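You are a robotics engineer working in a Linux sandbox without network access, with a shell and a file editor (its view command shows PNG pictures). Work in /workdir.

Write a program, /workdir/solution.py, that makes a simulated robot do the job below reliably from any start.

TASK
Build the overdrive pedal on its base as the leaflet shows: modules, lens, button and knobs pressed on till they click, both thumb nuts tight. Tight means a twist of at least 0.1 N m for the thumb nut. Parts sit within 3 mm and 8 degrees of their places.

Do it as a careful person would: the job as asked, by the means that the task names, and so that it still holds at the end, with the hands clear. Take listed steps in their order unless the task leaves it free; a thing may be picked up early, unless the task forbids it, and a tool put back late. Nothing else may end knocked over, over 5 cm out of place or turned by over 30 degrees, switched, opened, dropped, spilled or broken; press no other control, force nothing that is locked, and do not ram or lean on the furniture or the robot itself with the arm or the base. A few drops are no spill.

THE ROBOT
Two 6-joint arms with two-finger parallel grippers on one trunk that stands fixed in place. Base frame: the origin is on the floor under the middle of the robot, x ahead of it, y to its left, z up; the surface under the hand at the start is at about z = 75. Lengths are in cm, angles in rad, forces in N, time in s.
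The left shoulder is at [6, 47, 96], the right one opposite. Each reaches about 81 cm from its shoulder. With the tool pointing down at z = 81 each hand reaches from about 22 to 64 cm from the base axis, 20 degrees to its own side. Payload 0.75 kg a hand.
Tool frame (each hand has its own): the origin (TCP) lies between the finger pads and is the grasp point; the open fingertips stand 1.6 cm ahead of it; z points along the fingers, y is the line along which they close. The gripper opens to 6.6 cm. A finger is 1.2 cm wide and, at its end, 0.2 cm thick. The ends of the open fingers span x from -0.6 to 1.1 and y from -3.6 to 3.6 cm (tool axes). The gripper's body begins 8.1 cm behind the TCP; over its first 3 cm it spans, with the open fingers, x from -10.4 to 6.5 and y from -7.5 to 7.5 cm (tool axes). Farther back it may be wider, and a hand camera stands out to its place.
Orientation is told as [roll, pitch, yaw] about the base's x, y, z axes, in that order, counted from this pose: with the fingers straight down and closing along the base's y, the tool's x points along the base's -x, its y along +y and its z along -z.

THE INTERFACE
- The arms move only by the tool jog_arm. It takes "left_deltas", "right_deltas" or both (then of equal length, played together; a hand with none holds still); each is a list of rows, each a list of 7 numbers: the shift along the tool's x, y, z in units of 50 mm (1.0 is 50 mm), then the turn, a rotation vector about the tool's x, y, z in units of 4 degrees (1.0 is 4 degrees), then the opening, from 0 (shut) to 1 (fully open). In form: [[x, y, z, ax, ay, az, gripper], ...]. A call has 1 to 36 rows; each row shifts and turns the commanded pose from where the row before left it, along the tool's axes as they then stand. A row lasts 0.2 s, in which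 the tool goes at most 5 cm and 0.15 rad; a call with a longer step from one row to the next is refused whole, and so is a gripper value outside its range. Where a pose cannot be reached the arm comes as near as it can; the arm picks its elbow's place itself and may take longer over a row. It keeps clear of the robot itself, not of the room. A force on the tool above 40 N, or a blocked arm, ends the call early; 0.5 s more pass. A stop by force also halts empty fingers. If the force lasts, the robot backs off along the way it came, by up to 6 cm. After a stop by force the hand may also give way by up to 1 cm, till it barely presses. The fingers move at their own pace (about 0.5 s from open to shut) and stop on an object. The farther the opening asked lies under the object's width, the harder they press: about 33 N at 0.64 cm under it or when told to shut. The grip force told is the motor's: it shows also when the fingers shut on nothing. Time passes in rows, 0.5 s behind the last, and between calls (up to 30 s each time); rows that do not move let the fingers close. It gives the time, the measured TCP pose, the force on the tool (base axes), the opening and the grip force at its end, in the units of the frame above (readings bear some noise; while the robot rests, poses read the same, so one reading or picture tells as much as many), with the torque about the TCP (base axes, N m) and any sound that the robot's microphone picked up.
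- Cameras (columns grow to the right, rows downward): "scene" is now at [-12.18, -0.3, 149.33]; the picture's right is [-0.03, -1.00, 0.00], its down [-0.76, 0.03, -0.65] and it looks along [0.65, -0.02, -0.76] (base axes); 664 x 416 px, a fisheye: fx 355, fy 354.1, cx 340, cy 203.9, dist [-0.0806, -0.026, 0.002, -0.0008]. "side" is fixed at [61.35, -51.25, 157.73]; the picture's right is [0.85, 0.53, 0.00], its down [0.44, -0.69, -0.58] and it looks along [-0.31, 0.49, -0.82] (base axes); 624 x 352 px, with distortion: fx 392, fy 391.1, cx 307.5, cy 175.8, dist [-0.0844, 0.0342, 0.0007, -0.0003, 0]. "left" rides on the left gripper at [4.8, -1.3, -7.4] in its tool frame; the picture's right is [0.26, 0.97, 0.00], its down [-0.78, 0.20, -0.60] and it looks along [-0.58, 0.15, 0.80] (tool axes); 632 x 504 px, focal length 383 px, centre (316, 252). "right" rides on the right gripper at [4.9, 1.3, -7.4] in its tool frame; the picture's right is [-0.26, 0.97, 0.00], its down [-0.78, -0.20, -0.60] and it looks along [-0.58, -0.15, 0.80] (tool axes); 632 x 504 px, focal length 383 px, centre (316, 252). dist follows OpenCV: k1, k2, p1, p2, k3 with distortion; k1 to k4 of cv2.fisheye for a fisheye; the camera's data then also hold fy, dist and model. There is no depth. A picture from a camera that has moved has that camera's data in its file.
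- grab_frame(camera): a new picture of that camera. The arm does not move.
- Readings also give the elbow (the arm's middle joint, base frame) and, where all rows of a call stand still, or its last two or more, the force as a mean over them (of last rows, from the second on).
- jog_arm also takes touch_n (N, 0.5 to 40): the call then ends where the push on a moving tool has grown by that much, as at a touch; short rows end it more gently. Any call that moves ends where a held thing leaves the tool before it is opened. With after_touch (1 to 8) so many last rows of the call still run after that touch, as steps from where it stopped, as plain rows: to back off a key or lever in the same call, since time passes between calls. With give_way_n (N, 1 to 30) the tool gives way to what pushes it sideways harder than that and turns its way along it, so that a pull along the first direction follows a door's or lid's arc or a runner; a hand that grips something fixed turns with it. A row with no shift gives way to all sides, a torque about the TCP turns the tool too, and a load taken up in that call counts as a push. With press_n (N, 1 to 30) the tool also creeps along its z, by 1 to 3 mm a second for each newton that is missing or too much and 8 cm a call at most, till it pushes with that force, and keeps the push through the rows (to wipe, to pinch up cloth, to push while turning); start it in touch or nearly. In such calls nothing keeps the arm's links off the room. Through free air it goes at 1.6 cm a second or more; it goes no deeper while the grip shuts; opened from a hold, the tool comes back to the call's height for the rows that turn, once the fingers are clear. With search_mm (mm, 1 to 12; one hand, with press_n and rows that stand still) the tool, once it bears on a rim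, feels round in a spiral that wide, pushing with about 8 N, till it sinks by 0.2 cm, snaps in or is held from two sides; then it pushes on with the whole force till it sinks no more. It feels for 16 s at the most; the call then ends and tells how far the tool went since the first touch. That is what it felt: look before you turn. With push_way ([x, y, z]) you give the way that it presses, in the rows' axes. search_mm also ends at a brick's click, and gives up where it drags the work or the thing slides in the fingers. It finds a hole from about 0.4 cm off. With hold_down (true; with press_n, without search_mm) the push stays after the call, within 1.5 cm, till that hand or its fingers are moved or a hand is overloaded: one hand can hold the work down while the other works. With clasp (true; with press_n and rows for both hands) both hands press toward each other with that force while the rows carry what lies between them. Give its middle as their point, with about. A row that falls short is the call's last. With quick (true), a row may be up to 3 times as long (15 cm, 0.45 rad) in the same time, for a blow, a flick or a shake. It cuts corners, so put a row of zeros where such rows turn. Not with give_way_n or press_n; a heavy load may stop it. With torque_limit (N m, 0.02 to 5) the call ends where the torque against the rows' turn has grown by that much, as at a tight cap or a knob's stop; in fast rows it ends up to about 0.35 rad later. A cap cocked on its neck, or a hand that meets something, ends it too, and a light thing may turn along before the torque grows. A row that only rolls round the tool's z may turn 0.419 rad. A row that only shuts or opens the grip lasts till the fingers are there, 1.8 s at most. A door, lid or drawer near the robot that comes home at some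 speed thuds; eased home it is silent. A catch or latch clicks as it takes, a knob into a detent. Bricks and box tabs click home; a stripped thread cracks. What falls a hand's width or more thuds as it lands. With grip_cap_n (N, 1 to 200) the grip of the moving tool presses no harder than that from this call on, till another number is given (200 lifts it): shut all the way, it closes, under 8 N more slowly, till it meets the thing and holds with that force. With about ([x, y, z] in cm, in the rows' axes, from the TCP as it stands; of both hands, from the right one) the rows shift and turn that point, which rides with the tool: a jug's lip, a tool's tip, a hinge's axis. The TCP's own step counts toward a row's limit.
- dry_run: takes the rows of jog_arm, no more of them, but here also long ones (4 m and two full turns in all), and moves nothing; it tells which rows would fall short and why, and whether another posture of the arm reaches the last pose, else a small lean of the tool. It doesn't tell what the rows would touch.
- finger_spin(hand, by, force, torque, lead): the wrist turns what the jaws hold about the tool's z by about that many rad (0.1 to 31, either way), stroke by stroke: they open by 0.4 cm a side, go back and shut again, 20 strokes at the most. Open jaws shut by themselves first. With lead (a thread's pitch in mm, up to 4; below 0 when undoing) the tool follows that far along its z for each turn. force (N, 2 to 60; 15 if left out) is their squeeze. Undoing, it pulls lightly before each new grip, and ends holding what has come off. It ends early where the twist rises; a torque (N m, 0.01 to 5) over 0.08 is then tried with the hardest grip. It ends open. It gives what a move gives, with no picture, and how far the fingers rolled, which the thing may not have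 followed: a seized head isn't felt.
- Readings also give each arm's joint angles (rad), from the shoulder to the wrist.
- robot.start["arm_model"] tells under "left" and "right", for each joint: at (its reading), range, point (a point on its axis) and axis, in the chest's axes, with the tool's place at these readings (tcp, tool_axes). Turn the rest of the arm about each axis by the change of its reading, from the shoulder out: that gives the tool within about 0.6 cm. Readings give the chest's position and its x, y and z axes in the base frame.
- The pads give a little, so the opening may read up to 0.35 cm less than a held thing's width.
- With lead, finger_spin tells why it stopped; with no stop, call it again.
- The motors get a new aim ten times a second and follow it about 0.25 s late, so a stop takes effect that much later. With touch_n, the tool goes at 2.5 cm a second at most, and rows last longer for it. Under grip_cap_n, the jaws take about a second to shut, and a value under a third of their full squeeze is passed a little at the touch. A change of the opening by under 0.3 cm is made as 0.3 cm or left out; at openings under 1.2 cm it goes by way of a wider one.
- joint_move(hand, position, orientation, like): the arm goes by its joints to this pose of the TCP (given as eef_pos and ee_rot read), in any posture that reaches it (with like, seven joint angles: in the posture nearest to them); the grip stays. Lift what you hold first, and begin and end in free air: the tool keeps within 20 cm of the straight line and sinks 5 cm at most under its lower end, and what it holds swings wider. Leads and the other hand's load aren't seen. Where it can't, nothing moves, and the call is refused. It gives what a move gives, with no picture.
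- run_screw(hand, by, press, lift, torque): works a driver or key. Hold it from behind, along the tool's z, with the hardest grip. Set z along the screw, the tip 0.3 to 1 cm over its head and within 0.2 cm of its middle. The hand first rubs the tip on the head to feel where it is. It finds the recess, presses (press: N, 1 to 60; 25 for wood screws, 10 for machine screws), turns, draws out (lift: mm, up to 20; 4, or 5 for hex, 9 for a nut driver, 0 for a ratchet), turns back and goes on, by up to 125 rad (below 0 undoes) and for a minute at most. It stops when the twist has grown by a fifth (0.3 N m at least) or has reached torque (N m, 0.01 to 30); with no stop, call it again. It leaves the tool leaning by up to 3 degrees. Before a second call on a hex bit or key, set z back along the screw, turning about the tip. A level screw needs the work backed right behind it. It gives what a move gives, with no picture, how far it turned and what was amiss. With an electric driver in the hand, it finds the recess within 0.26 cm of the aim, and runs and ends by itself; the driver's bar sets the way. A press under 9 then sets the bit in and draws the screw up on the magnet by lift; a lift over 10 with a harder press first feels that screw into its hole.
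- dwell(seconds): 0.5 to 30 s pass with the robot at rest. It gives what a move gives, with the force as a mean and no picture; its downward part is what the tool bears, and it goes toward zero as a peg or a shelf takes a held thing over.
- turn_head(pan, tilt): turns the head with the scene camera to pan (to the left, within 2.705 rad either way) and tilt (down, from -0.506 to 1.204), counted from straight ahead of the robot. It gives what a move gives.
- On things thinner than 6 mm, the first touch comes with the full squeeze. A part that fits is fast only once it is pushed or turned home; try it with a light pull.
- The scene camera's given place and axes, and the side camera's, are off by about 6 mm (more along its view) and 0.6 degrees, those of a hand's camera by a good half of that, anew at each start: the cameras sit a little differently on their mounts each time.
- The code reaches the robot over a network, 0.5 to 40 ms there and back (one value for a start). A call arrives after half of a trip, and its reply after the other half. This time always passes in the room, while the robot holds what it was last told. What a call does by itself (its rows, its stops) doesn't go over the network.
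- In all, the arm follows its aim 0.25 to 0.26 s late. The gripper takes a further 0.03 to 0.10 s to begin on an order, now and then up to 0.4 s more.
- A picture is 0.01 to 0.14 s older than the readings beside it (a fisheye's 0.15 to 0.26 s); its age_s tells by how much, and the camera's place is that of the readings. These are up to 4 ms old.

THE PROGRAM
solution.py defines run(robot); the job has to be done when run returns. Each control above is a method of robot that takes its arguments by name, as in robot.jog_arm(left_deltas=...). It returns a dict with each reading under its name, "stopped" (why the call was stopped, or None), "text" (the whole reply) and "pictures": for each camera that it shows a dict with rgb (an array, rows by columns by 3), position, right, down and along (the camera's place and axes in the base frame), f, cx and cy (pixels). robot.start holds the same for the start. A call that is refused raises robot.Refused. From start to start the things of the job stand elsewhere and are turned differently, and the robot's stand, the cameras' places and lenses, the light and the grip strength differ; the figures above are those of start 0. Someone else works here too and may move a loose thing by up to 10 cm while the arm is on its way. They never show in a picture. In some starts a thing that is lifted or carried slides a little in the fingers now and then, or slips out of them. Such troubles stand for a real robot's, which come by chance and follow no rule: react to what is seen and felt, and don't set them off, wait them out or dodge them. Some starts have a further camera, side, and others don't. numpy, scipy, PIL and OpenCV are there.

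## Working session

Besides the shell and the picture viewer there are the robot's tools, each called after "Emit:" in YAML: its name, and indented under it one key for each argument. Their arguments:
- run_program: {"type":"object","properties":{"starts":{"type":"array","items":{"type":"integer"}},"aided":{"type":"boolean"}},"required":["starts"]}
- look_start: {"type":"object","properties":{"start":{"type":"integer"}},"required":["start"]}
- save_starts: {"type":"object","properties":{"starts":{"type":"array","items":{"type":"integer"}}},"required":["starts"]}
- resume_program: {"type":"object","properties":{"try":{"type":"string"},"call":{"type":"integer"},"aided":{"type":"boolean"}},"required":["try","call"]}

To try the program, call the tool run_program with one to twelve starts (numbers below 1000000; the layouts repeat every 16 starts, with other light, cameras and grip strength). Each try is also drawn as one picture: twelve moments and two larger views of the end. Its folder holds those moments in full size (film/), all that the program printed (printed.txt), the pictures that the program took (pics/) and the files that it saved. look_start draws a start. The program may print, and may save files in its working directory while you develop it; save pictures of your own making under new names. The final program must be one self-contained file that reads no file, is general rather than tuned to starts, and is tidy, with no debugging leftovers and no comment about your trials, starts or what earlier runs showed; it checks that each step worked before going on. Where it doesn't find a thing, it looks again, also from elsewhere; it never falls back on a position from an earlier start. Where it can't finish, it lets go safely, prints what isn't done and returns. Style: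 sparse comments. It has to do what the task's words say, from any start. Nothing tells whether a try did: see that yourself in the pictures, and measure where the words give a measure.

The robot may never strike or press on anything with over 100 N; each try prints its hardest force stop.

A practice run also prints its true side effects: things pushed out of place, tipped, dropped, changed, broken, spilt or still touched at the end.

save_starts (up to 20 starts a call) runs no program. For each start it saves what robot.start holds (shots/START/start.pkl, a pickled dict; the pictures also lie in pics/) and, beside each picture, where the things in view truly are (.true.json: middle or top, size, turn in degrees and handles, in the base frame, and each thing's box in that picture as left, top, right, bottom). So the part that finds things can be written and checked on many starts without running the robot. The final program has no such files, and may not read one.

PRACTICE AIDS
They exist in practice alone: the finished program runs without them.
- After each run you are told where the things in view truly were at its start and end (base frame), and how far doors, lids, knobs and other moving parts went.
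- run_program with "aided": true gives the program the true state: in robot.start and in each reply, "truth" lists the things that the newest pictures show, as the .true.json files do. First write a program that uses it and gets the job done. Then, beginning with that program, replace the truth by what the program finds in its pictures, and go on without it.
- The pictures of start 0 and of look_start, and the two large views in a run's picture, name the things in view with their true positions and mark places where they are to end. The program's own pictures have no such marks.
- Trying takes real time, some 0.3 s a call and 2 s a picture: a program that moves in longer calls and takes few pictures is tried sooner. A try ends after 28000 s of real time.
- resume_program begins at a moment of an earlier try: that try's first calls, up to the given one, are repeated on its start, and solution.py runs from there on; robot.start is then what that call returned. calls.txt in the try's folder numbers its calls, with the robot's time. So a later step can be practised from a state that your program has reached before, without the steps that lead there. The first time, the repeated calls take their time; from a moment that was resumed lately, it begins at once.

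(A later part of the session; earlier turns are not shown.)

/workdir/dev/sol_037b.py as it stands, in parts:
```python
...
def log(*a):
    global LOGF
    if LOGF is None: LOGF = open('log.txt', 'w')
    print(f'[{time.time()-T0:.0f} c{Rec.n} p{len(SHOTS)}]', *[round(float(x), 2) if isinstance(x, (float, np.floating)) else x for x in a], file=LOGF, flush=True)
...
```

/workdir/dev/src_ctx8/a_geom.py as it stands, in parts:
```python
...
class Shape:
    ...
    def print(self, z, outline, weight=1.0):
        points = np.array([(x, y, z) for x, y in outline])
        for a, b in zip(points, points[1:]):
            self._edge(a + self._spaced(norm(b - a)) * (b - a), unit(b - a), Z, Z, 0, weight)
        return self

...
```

```bash
cd /workdir; ls runs | tail -15; cat dev/S; cat dev/L; cat dev/moved.py; for s in 20 25 33 45 46; do echo == $s; grep -n -B4 -A1 "TROUBLE" runs/040_start$s/log.txt | cut -c1-220 | grep -v "glance" | head -40; done
```

```text
037_start30
037_start31
037_start37
038_start0
039_start0
040_start20
040_start25
040_start26
040_start33
040_start34
040_start35
040_start38
040_start44
040_start45
040_start46
#!/bin/bash
# S run : one line per step
for d in /workdir/runs/$1*; do echo == $(basename $d); awk '/ move /{m=m" "substr($0,match($0,/(left|right) (final|stage)/),1) substr($0,match($0,/(final|stage)/),1)} /PECK|TUCK/{p++} /REGAUGE/{r++} /stroke/{k++} /lower (0.16|0.28|-0.06|0.1 )/{e++} /TROUBLE/{t=t" |"substr($0,index($0,"TROUBLE")+8,36)} /heard/&&!/snap/{t=t" H:"substr($0,index($0,"heard")+7,12)} /verify/{if($5<0.7||$6>2)v=v" v"$5"/"$6} /CHECKPOINT/{printf "%s:%s p%d%s%s%s%s%s%s; ", $5,m,p,(r?" reg"r:""),(e?" ease"e:""),(k?" str"k:""),v,t,""; p=0;r=0;k=0;e=0;m="";t="";v=""} END{print "\n  END",$1,m,t}' $d/log.txt; done
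#!/bin/bash
# L [run] : show log of the newest run
d=$(ls -d /workdir/runs/${1:-*}* | tail -1); echo $d; grep -v "glance\|rival\|found\| peg " $d/log.txt | cut -c1-${W:-230} | sed 's/  */ /g; s/np.float64//g'
import sys;sys.path.insert(0,'/workdir/dev')
import pickle,glob,numpy as np
# things whose true place jumps between pictures while no hand is near
for f in sorted(glob.glob(f'/workdir/runs/{sys.argv[1]}*/shots.pkl')):
    S=pickle.load(open(f,'rb'));seen=[];print(f.split('/')[-2],len(S))
    for i,s in enumerate(S):
        for t in s['truth'] or []:
            if 'centre' not in t or 'machine' in t['name']: continue
            c=np.array(t['centre'])
            if not any(n==t['name'] and np.linalg.norm(c-p)<0.6 for n,p in seen):
                old=[p for n,p in seen if n==t['name']];seen.append((t['name'],c))
                near=min(np.linalg.norm(c-(s['pose']@np.linalg.inv(s['mount']))[:3,3]),np.linalg.norm(c-s['other'][0][:3,3]))
                if near>7 and c[2]<79 and i>0 and old: print('  p',i,t['name'],c,'hand',round(near),'earlier',[tuple(p[:2]) for p in old if p[2]<79][:3])
== 20
216-[1099 c326 p124]   gauge yellow module 0.8 39.4 [ 0.12  0.07 -0.41 -0.02 -0.04  0.07] width 1.89
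217-[1128 c329 p124]   set down [-1.02 -0.7  -2.18 -0.11  0.26  0.07]
218-[1136 c331 p124] move yellow module left stage 6.55 (40.4,0.9) yaw -90 pitch 45 st 47.1 -> (39.1,18.3) yaw -150 pitch -45 st 41.6 w 2.0 open 3.2 hold [0.36 0.   1.58] ('T', [40.4, 0.7, 76.5], 20.0, 90)
219-[1154 c334 p125]   sight yellow module 0.01 [-4.21  0.14 -0.    0.    0.   -0.04] 0.05
220:[1154 c334 p125] TROUBLE the yellow module went missing 
--
502-[4073 c885 p282]   sight knob 0.88 [ 1.23  1.76 -0.17 -0.17 -0.09  0.  ] 0.05
503-[4076 c887 p283]   sight knob 0.87 [-0.06  0.03 -0.12 -0.01 -0.07  0.  ] 0.05
504-[4085 c894 p283]   at grip [-0.59  0.35  3.47 -0.42 -0.18 -0.  ]
505-[4086 c895 p283]   gripped 2.0 1.68 33.1 [-2.71  2.84 -0.71 -0.1   0.08  0.06]
506:[4089 c897 p283] TROUBLE the knob was not caught 
507-[4089 c897 p283] move knob left final 0.02 (40.8,4.3) yaw -90 pitch 0 st 55.0 -> (48.1,10.7) yaw -45 pitch 0 st 56.0 w 1.68 open 2.9 hold [0.36 0.   1.12] ('T', [41.0, 4.7, 76.8], -65.0, 0)
== 25
134-[587 c183 p73]   at grip [-0.21 -0.36  0.5  -0.04  0.08  0.06]
135-[589 c184 p73]   gripped 2.48 2.6 33.2 [-0.45 -0.65  0.44 -0.13  0.19  0.05]
136-[592 c186 p74]   gauge battery 0.75 244.13 [ 0.22 -0.09 -0.35 -0.81  1.14 -0.18] width 2.48
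137-[594 c187 p74]   < jog_arm {} stopped in row 6 (right hand): the held thing left the tool; the commanded pose is now the measured one stopped in row 6 (right hand): the held thing left the tool; the commanded pose is
138:[594 c187 p74] TROUBLE the battery went missing 
--
151-[640 c209 p83]   gauge battery 0.8 244.85 [-0.08  0.01  0.17 -0.19 -0.05  0.21] width 2.48
152-[646 c211 p83]   set down [-0.31  0.59 -0.55  0.24  0.02 -0.31]
153-[648 c213 p83] move battery left final 0.28 (38.1,-1.6) yaw -0 pitch 7 st 56.8 -> (43.5,14.9) yaw -90 pitch 7 st 47.7 w 2.6 open 3.8 hold [0.24 0.   1.35] ('T', [37.1, -1.6, 76.7], 1.0, 0)
154-[655 c216 p84]   sight battery 0.13 [ 2.26  3.9  -0.04  0.02 -0.    1.07] 0.15
155:[655 c216 p84] TROUBLE the battery went missing 
--
209-[886 c311 p121]   at grip [-0.07  0.4  -0.09 -0.13  0.05  0.04]
210-[889 c312 p121]   gripped 1.89 2.0 33.4 [-0.8   0.08 -0.49 -0.03  0.1  -0.32]
211-[894 c314 p122]   gauge red module 0.86 39.94 [-0.55 -0.05  0.4   0.1   0.55 -0.13] width 1.89
212-[901 c315 p122]   < jog_arm {} stopped in row 7 (left hand): the held thing left the tool; the commanded pose is now the measured one stopped in row 7 (left hand): the held thing left the tool; the commanded pose is 
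213:[901 c315 p122] TROUBLE the red module went missing 
== 33
277-[1576 c443 p157]    push 19.8 [ 0.32  0.65  0.24 -0.06 -0.23  0.14] [-3.3 -1.1 22.6] False False
278-[1584 c444 p157]    push 23.62 [ 0.49  0.81 -0.52 -0.1  -0.24  0.15] [-2.1 -1.7 26.9] False False
279-[1592 c447 p159]   locate [0.8  0.04] [20.  1.] 0.76 [498. 648.] moved [-0.14 -0.57 -0.28] hold [-0.08 -0.15 -0.02  0.02  0.77 -0.  ]
280-[1592 c447 p159]    pressed [-0.21  0.25  0.02 -0.9  -0.37  0.07] ('T', [42.7, -3.2, 79.2], -90.0, 178) [1.5 0.1 1.8]
281:[1600 c449 p159] TROUBLE the blue module did not click 
282-[1606 c449 p159] move blue module right stage 14.31 (43.2,-4.7) yaw -90 pitch -38 st 47.8 -> (36.7,-20.2) yaw 90 pitch 52 st 33.2 w 2.0 open 3.2 hold [0.36 0.   1.75] ('T', [42.7, -3.1, 79.2], -90.0, 180)
--
361-[2043 c582 p206]    DONE short spacer ('T', [42.6, -9.5, 79.3], 49.0, 0)
362-[2043 c582 p206] CHECKPOINT 9 call 582
363-[2046 c584 p206] move cover left final 0.83 (52.4,25.3) yaw -90 pitch 15 st 49.3 -> (43.2,-0.3) yaw -90 pitch 15 st 56.3 w 5.8 open 6.6 hold [1.03 0.   3.48] ('T', [51.0, 28.3, 78.2], -88.0, 0)
364-[2053 c587 p207]   sight cover 0.49 [-6.61 -3.14  0.37  0.37 -0.08  1.54] 0.05
365:[2053 c587 p207] TROUBLE the cover went missing 
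== 45
181-[754 c274 p107]   gauge red module 0.83 41.13 [-0.07 -0.07  0.34  0.02  0.29 -0.03] width 1.87
182-[759 c276 p107]   set down [-0.38  0.27 -1.11 -0.05  0.23 -0.15]
183-[761 c278 p107] move red module left final 0.24 (35.4,4.1) yaw -90 pitch 0 st 52.0 -> (42.8,14.6) yaw -90 pitch 0 st 49.3 w 2.0 open 3.2 hold [0.36 0.   1.42] ('T', [35.2, 4.2, 76.6], -90.0, 180)
184-[770 c281 p108]   sight red module 0.02 [ 5.35 -5.06  0.01  0.   -0.01 -0.95] 0.05
185:[770 c281 p108] TROUBLE the red module went missing 
--
218-[945 c325 p128]   locate [0.57 0.14] [21.  1.] 0.8 [537. 749.] moved [-0.23  0.14  0.58] hold [ 0.17  0.04 -0.38  0.03 -0.03 -0.05]
219-[945 c325 p128]   REGAUGE red module 0.36 [ 0.73 -0.    0.58  0.    5.73 -0.  ] ('T', [42.6, 14.8, 79.2], -90.0, 180)
220-[945 c325 p128]   locate [0.62 0.08] [29.  1.] 0.8 [530. 750.] moved [-0.41  0.78  0.15] hold [ 0.01 -0.4  -0.69  0.03  0.51 -0.04]
221-[945 c325 p128]    pressed [-0.3   0.19  0.57 -0.36 -0.08  0.02] ('T', [42.6, 14.8, 79.2], -90.0, 180) [-0.1 -0.7  4.4]
222:[967 c327 p128] TROUBLE the red module did not click 
223-[977 c329 p128] move red module left stage 13.42 (42.8,16.3) yaw 90 pitch -38 st 41.2 -> (34.3,-3.9) yaw -30 pitch 52 st 45.8 w 2.0 open 3.2 hold [0.36 0.   1.75] ('T', [42.6, 14.8, 79.2], -90.0, 180)
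--
294-[1551 c458 p166]    push 20.73 [ 0.37 -0.14 -0.71 -0.06 -0.15  0.05] [-1.3 -0.1 25.1] False False
295-[1560 c459 p166]    push 23.47 [ 0.42 -0.14 -0.76 -0.06 -0.15  0.05] [ 0.3  0.6 27.9] False False
296-[1568 c462 p168]   locate [0.6  0.18] [21.  1.] 0.8 [467. 658.] moved [-0.45  0.32 -0.05] hold [ 0.05 -0.08 -0.14  0.03  0.18 -0.04]
297-[1568 c462 p168]    pressed [-0.51  0.41  0.45  0.05 -0.29  0.18] ('T', [42.7, 11.4, 79.2], -90.0, 178) [0.5 0.1 2.1]
298:[1578 c464 p168] TROUBLE the yellow module did not click 
299-[1587 c466 p168] move yellow module left stage 13.47 (42.8,12.9) yaw 90 pitch -38 st 42.8 -> (34.3,-3.9) yaw -30 pitch 52 st 45.8 w 2.0 open 3.2 hold [0.36 0.   1.75] ('T', [42.6, 11.4, 79.2], -90.0, 180)
== 46
120-[632 c175 p68]   gauge long spacer 0.77 43.75 [-0.04  0.02  0.17  0.01  0.19 -0.01] width 1.08
121-[636 c176 p68]   set down [ 0.15  0.13 -0.13 -0.28 -0.1   0.06]
122-[640 c178 p68] move long spacer right final 0.01 (35.6,0.3) yaw 60 pitch 0 st 55.8 -> (43.2,-9.5) yaw 45 pitch 0 st 52.9 w 1.2 open 2.4 hold [0.36 0.   0.97] ('T', [35.1, 0.2, 76.8], -16.0, 180)
123-[649 c181 p69]   sight long spacer 0.03 [-4.75  3.57  0.   -0.    0.   -0.  ] 0.05
124:[649 c181 p69] TROUBLE the long spacer went missing 
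--
277-[1558 c427 p153]    push 19.45 [ 0.74  0.18 -0.02 -0.01 -0.34 -0.08] [-0.3  0.  24.6] False False
278-[1568 c428 p153]    push 22.25 [ 0.54  0.11 -0.07  0.12 -0.54 -0.27] [-1.3  0.3 27.7] False False
279-[1577 c431 p155]   locate [0.84 0.25] [23.  1.] 0.74 [459. 643.] moved [-0.84  0.43 -0.32] hold [ 0.07 -0.03 -0.14  0.02  0.17 -0.01]
280-[1577 c431 p155]    pressed [-0.28  0.45  0.44  0.26 -0.43 -0.06] ('T', [42.7, 1.4, 79.2], 90.0, 177) [-2.5  2.4  0.3]
281:[1583 c433 p155] TROUBLE the yellow module did not click 
282-[1593 c435 p155] move yellow module left stage 14.21 (42.9,2.4) yaw 90 pitch -38 st 49.2 -> (36.4,18.7) yaw -90 pitch 52 st 33.4 w 2.0 open 3.2 hold [0.36 0.   1.75] ('T', [42.7, 1.3, 79.2], 89.0, 180)
--
357-[2053 c578 p197]    push 19.91 [-0.12  0.98 -0.29 -0.28  0.19  0.13] [-0.9 -1.5 28.9] False False
358-[2059 c579 p197]    push 20.93 [-0.01  1.16 -0.12 -0.44  0.29  0.12] [-3.  -3.7 24.8] False False
359-[2065 c582 p199]   locate [0.77 0.04] [21.  1.] 0.74 [472. 659.] moved [ 0.35 -0.65 -0.2 ] hold [-0.1  -0.    0.18  0.01  0.22 -0.02]
360-[2065 c582 p199]    pressed [-0.12  0.46 -0.34 -0.78  0.17 -0.02] ('T', [42.7, -3.2, 79.2], 90.0, 179) [-0.5 -1.3  2.2]
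361:[2076 c584 p199] TROUBLE the blue module did not click 
362-[2085 c586 p199] move blue module left stage 13.91 (42.9,-2.1) yaw 90 pitch -38 st 52.2 -> (36.4,18.7) yaw -90 pitch 52 st 33.4 w 2.0 open 3.2 hold [0.36 0.   1.75] ('T', [42.6, -3.3, 79.2], 90.0, 180)
```

```bash
cd /workdir; python dev/moved.py 040 2>&1 | cut -c1-200; for s in 20 25 33 45 46; do echo == $s; grep -A14 "went missing" runs/040_start$s/log.txt | grep -E "missing|found|move " | cut -c1-230; done; dev/S 040 | cut -c1-900
```

```text
040_start20 322
  p 1 short spacer [41.8 24.8 76.7] hand 20 earlier [(np.float64(53.7), np.float64(20.0))]
  p 124 tone module [40.1  7.4 76.5] hand 7 earlier [(np.float64(57.2), np.float64(-24.1)), (np.float64(57.6), np.float64(-15.1)), (np.float64(56.4), np.float64(-9.3))]
040_start25 344
  p 1 short spacer [40.7 44.2 76.7] hand 31 earlier [(np.float64(30.8), np.float64(10.7))]
  p 74 block battery [ 38.6 -14.7  76.7] hand 18 earlier [(np.float64(38.4), np.float64(-16.1)), (np.float64(38.4), np.float64(-16.2))]
  p 122 tone module [52.7 -4.3 76.5] hand 21 earlier [(np.float64(53.1), np.float64(-5.2)), (np.float64(45.7), np.float64(-17.4)), (np.float64(53.8), np.float64(-1.0))]
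040_start26 343
  p 19 pedal knob [ 44.4 -31.9  76.8] hand 25 earlier [(np.float64(47.7), np.float64(-16.0)), (np.float64(53.3), np.float64(-18.5))]
040_start33 322
040_start34 355
040_start35 314
040_start38 354
  p 49 pedal knob [ 48.9 -10.5  76.8] hand 22 earlier [(np.float64(53.7), np.float64(-11.9)), (np.float64(47.7), np.float64(-22.0))]
040_start44 326
040_start45 350
040_start46 360
== 20
[1154 c334 p125] TROUBLE the yellow module went missing 
[1190 c344 p130] found yellow module 1.08 [40.32  6.9  76.51] [-1. -0.  0.]
[1192 c344 p130] move yellow module right stage 7.05 (40.6,6.1) yaw 108 pitch 45 st 55.6 -> (39.0,4.5) yaw 180 pitch -45 st 55.0 w 2.0 open 3.2 hold [0.36 0.   1.58] ('T', [40.1, 7.4, 76.5], 21.0, 90)
== 25
[594 c187 p74] TROUBLE the battery went missing 
[617 c199 p79] found battery 1.01 [ 39.5  -14.74  76.69] [ 0. -0.  1.]
[619 c199 p79] move battery right stage 3.34 (39.5,-14.5) yaw 74 pitch 0 st 46.5 -> (38.2,-1.5) yaw -0 pitch 0 st 55.8 w 2.6 open 3.8 hold [0.21 0.   1.17] ('T', [38.6, -14.7, 76.7], 74.0, 0)
[655 c216 p84] TROUBLE the battery went missing 
[678 c227 p89] found battery 0.95 [38.95 -4.52 76.61] [-0.  0.  1.]
[678 c227 p89] move battery left final 1.77 (38.7,-4.5) yaw 1 pitch 22 st 57.5 -> (43.5,15.3) yaw -90 pitch 23 st 44.5 w 2.6 open 3.8 hold [0.3  0.   1.47] ('T', [38.1, -4.5, 76.7], 1.0, 0)
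[901 c315 p122] TROUBLE the red module went missing 
[950 c328 p127] found red module 1.01 [53.51 -4.36 76.48] [-1. -0.  0.]
[952 c328 p127] move red module left stage 7.38 (53.3,-3.6) yaw -73 pitch 45 st 57.0 -> (34.8,18.3) yaw -150 pitch -45 st 39.6 w 2.0 open 2.6 hold [0.36 0.   1.57] ('T', [52.7, -4.3, 76.5], -2.0, 90)
== 33
[2053 c587 p207] TROUBLE the cover went missing 
[2077 c599 p212] found cover 0.96 [51.61 28.21 75.85] [-0. -0.  1.]
[2077 c599 p212] move cover left final 0.83 (51.6,28.1) yaw -88 pitch 15 st 47.6 -> (43.2,-0.3) yaw -90 pitch 15 st 56.3 w 5.8 open 6.6 hold [1.03 0.   3.48] ('T', [51.0, 28.3, 78.2], -88.0, 0)
== 45
[770 c281 p108] TROUBLE the red module went missing 
[789 c291 p113] found red module 1.07 [37.07  8.99 76.6 ] [ 0. -0.  1.]
[789 c291 p113] move red module left final 0.27 (37.1,8.6) yaw -77 pitch -0 st 49.5 -> (42.8,14.6) yaw -90 pitch 0 st 49.3 w 2.0 open 3.2 hold [0.36 0.   1.42] ('T', [36.9, 8.8, 76.6], -78.0, 180)
== 46
[649 c181 p69] TROUBLE the long spacer went missing 
[669 c192 p74] found long spacer 0.92 [36.53 -5.27 76.5 ] [-1. -0.  0.]
[670 c192 p74] move long spacer right stage 5.54 (35.7,-4.4) yaw 131 pitch -37 st 56.2 -> (34.5,-0.3) yaw 15 pitch 52 st 45.0 w 1.2 open 2.4 hold [0.36 0.   1.52] ('T', [36.4, -5.1, 76.5], 42.0, 90)
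== 040_start20
0: p0; 1: lf p1 ease7; 2: lf p1; 3: rf p1; 4: lf p1; 5: rs ls lf p1; 6: rs ls rs lf p2 |the yellow module went missing ; 7: rs rf p1; 8: lf p1 ease3; 9: lf p1 reg1; 10: lf p1; 11: rs lf p1 str10; 12: rf p2 str17; 13: rf p4; 14: rf p4; 15: rs lf lf p1 |the knob was not caught ; 16: rf p2; 17: rf p3; 
  END [4387  
== 040_start25
0: p0; 1: lf p1 reg2; 2: lf p1; 3: rs rs lf lf p1 |the battery went missing  |the battery went missing ; 4: lf p2; 5: ls ls lf p1 |the red module went missing ; 6: rs lf p2; 7: rs lf p1; 8: lf p1 ease6 v0.89/2.54; 9: lf p2 reg1 ease4; 10: lf p2; 11: lf p2 str10; 12: rf p2 str10; 13: rf p3; 14: rs lf p1; 15: lf p3; 16: lf p5; 17: rs lf p2; 
  END [3914  
== 040_start26
0: p0; 1: lf p2; 2: rf p3 reg1; 3: rf p1; 4: rf p1; 5: rs lf rs rs lf p2 |the red module did not click ; 6: rs lf p1; 7: rs rf rs rs rf p2 |the blue module did not click ; 8: lf p1; 9: lf p2 ease2; 10: lf p1; 11: rf p1 str10; 12: rf p1 str10; 13: rf p3; 14: rf p3; 15: rf p2; 16: rf p2; 17: rf p2; 
  END [3932  
== 040_start33
0: p0; 1: lf p2 reg1; 2: lf p2 ease9; 3: rf p1 reg1; 4: rf p2; 5: rs lf p1; 6: rs lf p1; 7: rs rf rs rs rf p2 |the blue module did not click ; 8: lf p1; 9: lf p1; 10: lf lf p1 |the cover went missing ; 11: rf p1 str10; 12: rf p1 str10; 13: rf p3; 14: rf p3; 15: rf p1; 16: rf p2; 17: rf p2; 
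  END [3754  
== 040_start34
0: p0; 1: lf p1; 2: ls rf p2; 3: rf p1 reg1; 4: rf p1; 5: rs lf rs rs lf p2 |the red module did not click ; 6: rs lf rs rs lf p2 |the yellow module did not click ; 7: rf p1; 8: lf p2; 9: ls rf p2 ease3; 10: lf p1; 11: rf p1 str10; 12: rf p2 str10; 13: rf p3; 14: rf p3; 15: rf p2; 16: rf p6; 17: rf p2; 
  END [4087  
== 040_start35
0: p0; 1: lf p1; 2: lf p2; 3: rf p1 v0.78/2.22; 4: lf p1; 5: rs ls lf ls ls lf p2 |the red module did not click ; 6: rs lf p1; 7: rf p1; 8: lf p1; 9: ls rf p1; 10: lf p1; 11: rf p1 str10; 12: rf p1 str10; 13: rf p2; 14: rf p3; 15: rf p1; 16: rf p3; 17: rf p1; 
  END [3569  
== 040_start38
0: p0; 1: lf p1; 2: lf p1; 3: rs lf p1 reg1; 4: lf p1 ease3; 5: rs ls lf p1 reg1; 6: rs lf ls ls lf p2 reg4 |the yellow module did not click ; 7: rs ls lf ls ls lf p2 reg1 |the blue module did not click ; 8: ls lf p1 v0.86/2.72; 9: lf p1; 10: lf p1; 11: rs lf p1 str10; 12: rf p1 str20; 13: rf p1; 14: rs lf p1; 15: rs lf p1 reg2; 16: rs lf p1 reg1; 17: rf p1; 
  END [4551  
== 040_start44
0: p0; 1: lf p1 reg2 ease5; 2: lf p2; 3: rs lf p1; 4: lf p1; 5: rs ls lf p1; 6: rs ls lf p1; 7: rs lf p1; 8: ls ls lf p1 v0.93/2.13; 9: lf p1; 10: lf p1; 11: rs lf p1 str10; 12: rf p2 str20; 13: rf p3; 14: rs lf p2; 15: rs lf p2; 16: rs lf p1; 17: rf p2; 
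  END [4233  
== 040_start45
0: p0; 1: lf p1; 2: lf p1; 3: rs lf p1; 4: lf p1; 5: rs lf lf ls rs lf p2 reg3 |the red module went missing  |the red module did not click ; 6: rs lf ls rs lf p2 reg2 |the yellow module did not click ; 7: rs ls lf p1 reg2; 8: lf p2; 9: lf p1; 10: lf p1; 11: lf p1 str10; 12: rf p1 str18; 13: rf p3; 14: rf p3; 15: lf p2; 16: rf p2; 17: rf p2 reg1; 
  END [4717  
== 040_start46
0: p0; 1: lf p2; 2: ls ls rf rs rf p1 reg4 |the long spacer went missing ; 3: rf p1 reg1; 4: rf p1; 5: rs lf p1; 6: rs lf ls ls lf p2 |the yellow module did not click ; 7: rs rs rf ls ls rf p2 reg1 |the blue module did not click ; 8: lf p1; 9: lf p1 reg1; 10: lf p1; 11: rf p1 str10; 12: rf p1 str10; 13: rf p2 reg1; 14: rf p2 reg2; 15: rf p2; 16: rf p3; 17: rf p3; 
  END [4259  
```

```bash
cd /workdir; cat dev/mk.sh dev/ed.py; sed -n 262,292p dev/src/c_vision.py; python - <<'E'
import glob,re
L=[(f,i,l.rstrip('\n')) for f in sorted(glob.glob('dev/src/*.py')) for i,l in enumerate(open(f),1)]
L=[x for x in L if 'log(\'' not in x[2]]
for n in (100,110,120,130,140): print(n,sum(len(l)>n for _,_,l in L))
E
python -m pyflakes --version; python -m black --version; python -m pycodestyle --version; python --version; tail -5 runs/040_start33/printed.txt; ls runs/040_start33 | grep -v "^im\|^ck"
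```

```text
#!/bin/bash
cd /workdir; cat dev/src/*.py dev/devhead.py "$@" > solution.py; python -m py_compile solution.py && wc -l solution.py
def _p(path): return path if '/' in path else '/workdir/dev/src/'+path+('' if path.endswith('.py') else '.py')
def sub(path,a,b,n=1):
    path=_p(path)
    s=open(path).read(); assert s.count(a)>=1,(path,a); open(path,'w').write(s.replace(a,b) if n==0 else s.replace(a,b,n))
def block(path,a,b,new):
    path=_p(path)
    s=open(path).read(); i=s.index(a); j=s.index(b,i) if b else len(s); open(path,'w').write(s[:i]+new+s[j:])
        return (self.pull(T, 1.5)[2] * self.weight).sum() / (self.weight.sum() + 3)


class Fit:
    """Moves shapes until their edges lie on those of the pictures.

    terms lists (view, shape); place(x) gives each shape's pose in its camera's frame; x has the prior spread sigma.
    """

    def __init__(self, terms, place, sigma, reach=(6, 3), x=None, hiding=lambda view: [], faith=1.0):
        sigma = np.asarray(sigma, float)
        x = np.zeros(len(sigma)) if x is None else x
        for width in reach:
            poses = place(x)
            self.traces = [Trace(view, shape, T, hiding(view) + [(s, U, 0) for (v, s), U in zip(terms, poses) if v is view and U is not T])
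                           .search(width) for (view, shape), T in zip(terms, poses)]
            backs = [inv(T) for T in poses]
            chain = slope(lambda y: np.array([untwist(B @ T) for B, T in zip(backs, place(y))]), x)[1]
            for soft in np.geomspace(max(width * 0.6, 1), max(width * 0.2, 0.8), 6):
                self.info, push = np.zeros((len(x), len(x))), -x / sigma ** 2
                for trace, T, C in zip(self.traces, place(x), chain):
                    miss, J, trust = trace.pull(T, soft)
                    weighted = J.T * (faith * trace.weight * trust / (0.4 + 0.35 * soft) ** 2)
                    self.info += C.T @ weighted @ J @ C
                    push += C.T @ weighted @ miss
                self.cov = inv(self.info + np.diag(sigma ** -2.0))
                x = x + self.cov @ push
        self.x, self.poses = x, place(x)
        self.support = [trace.support(T) for trace, T in zip(self.traces, self.poses)]
        self.seen = [trace.weight.sum() for trace in self.traces]
        self.merit = np.dot(self.support, self.seen) / (sum(self.seen) + 1e-9)
100 236
110 146
120 75
130 24
140 8
Python 3.13.15
The pedal is built.
3765 s; cpu 180 MB 263
calls.txt
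film
film.png
log.txt
moves.pkl
pics
printed.txt
shots.pkl
solution.py
python3.13: No module named pyflakes
python3.13: No module named black
python3.13: No module named pycodestyle
```

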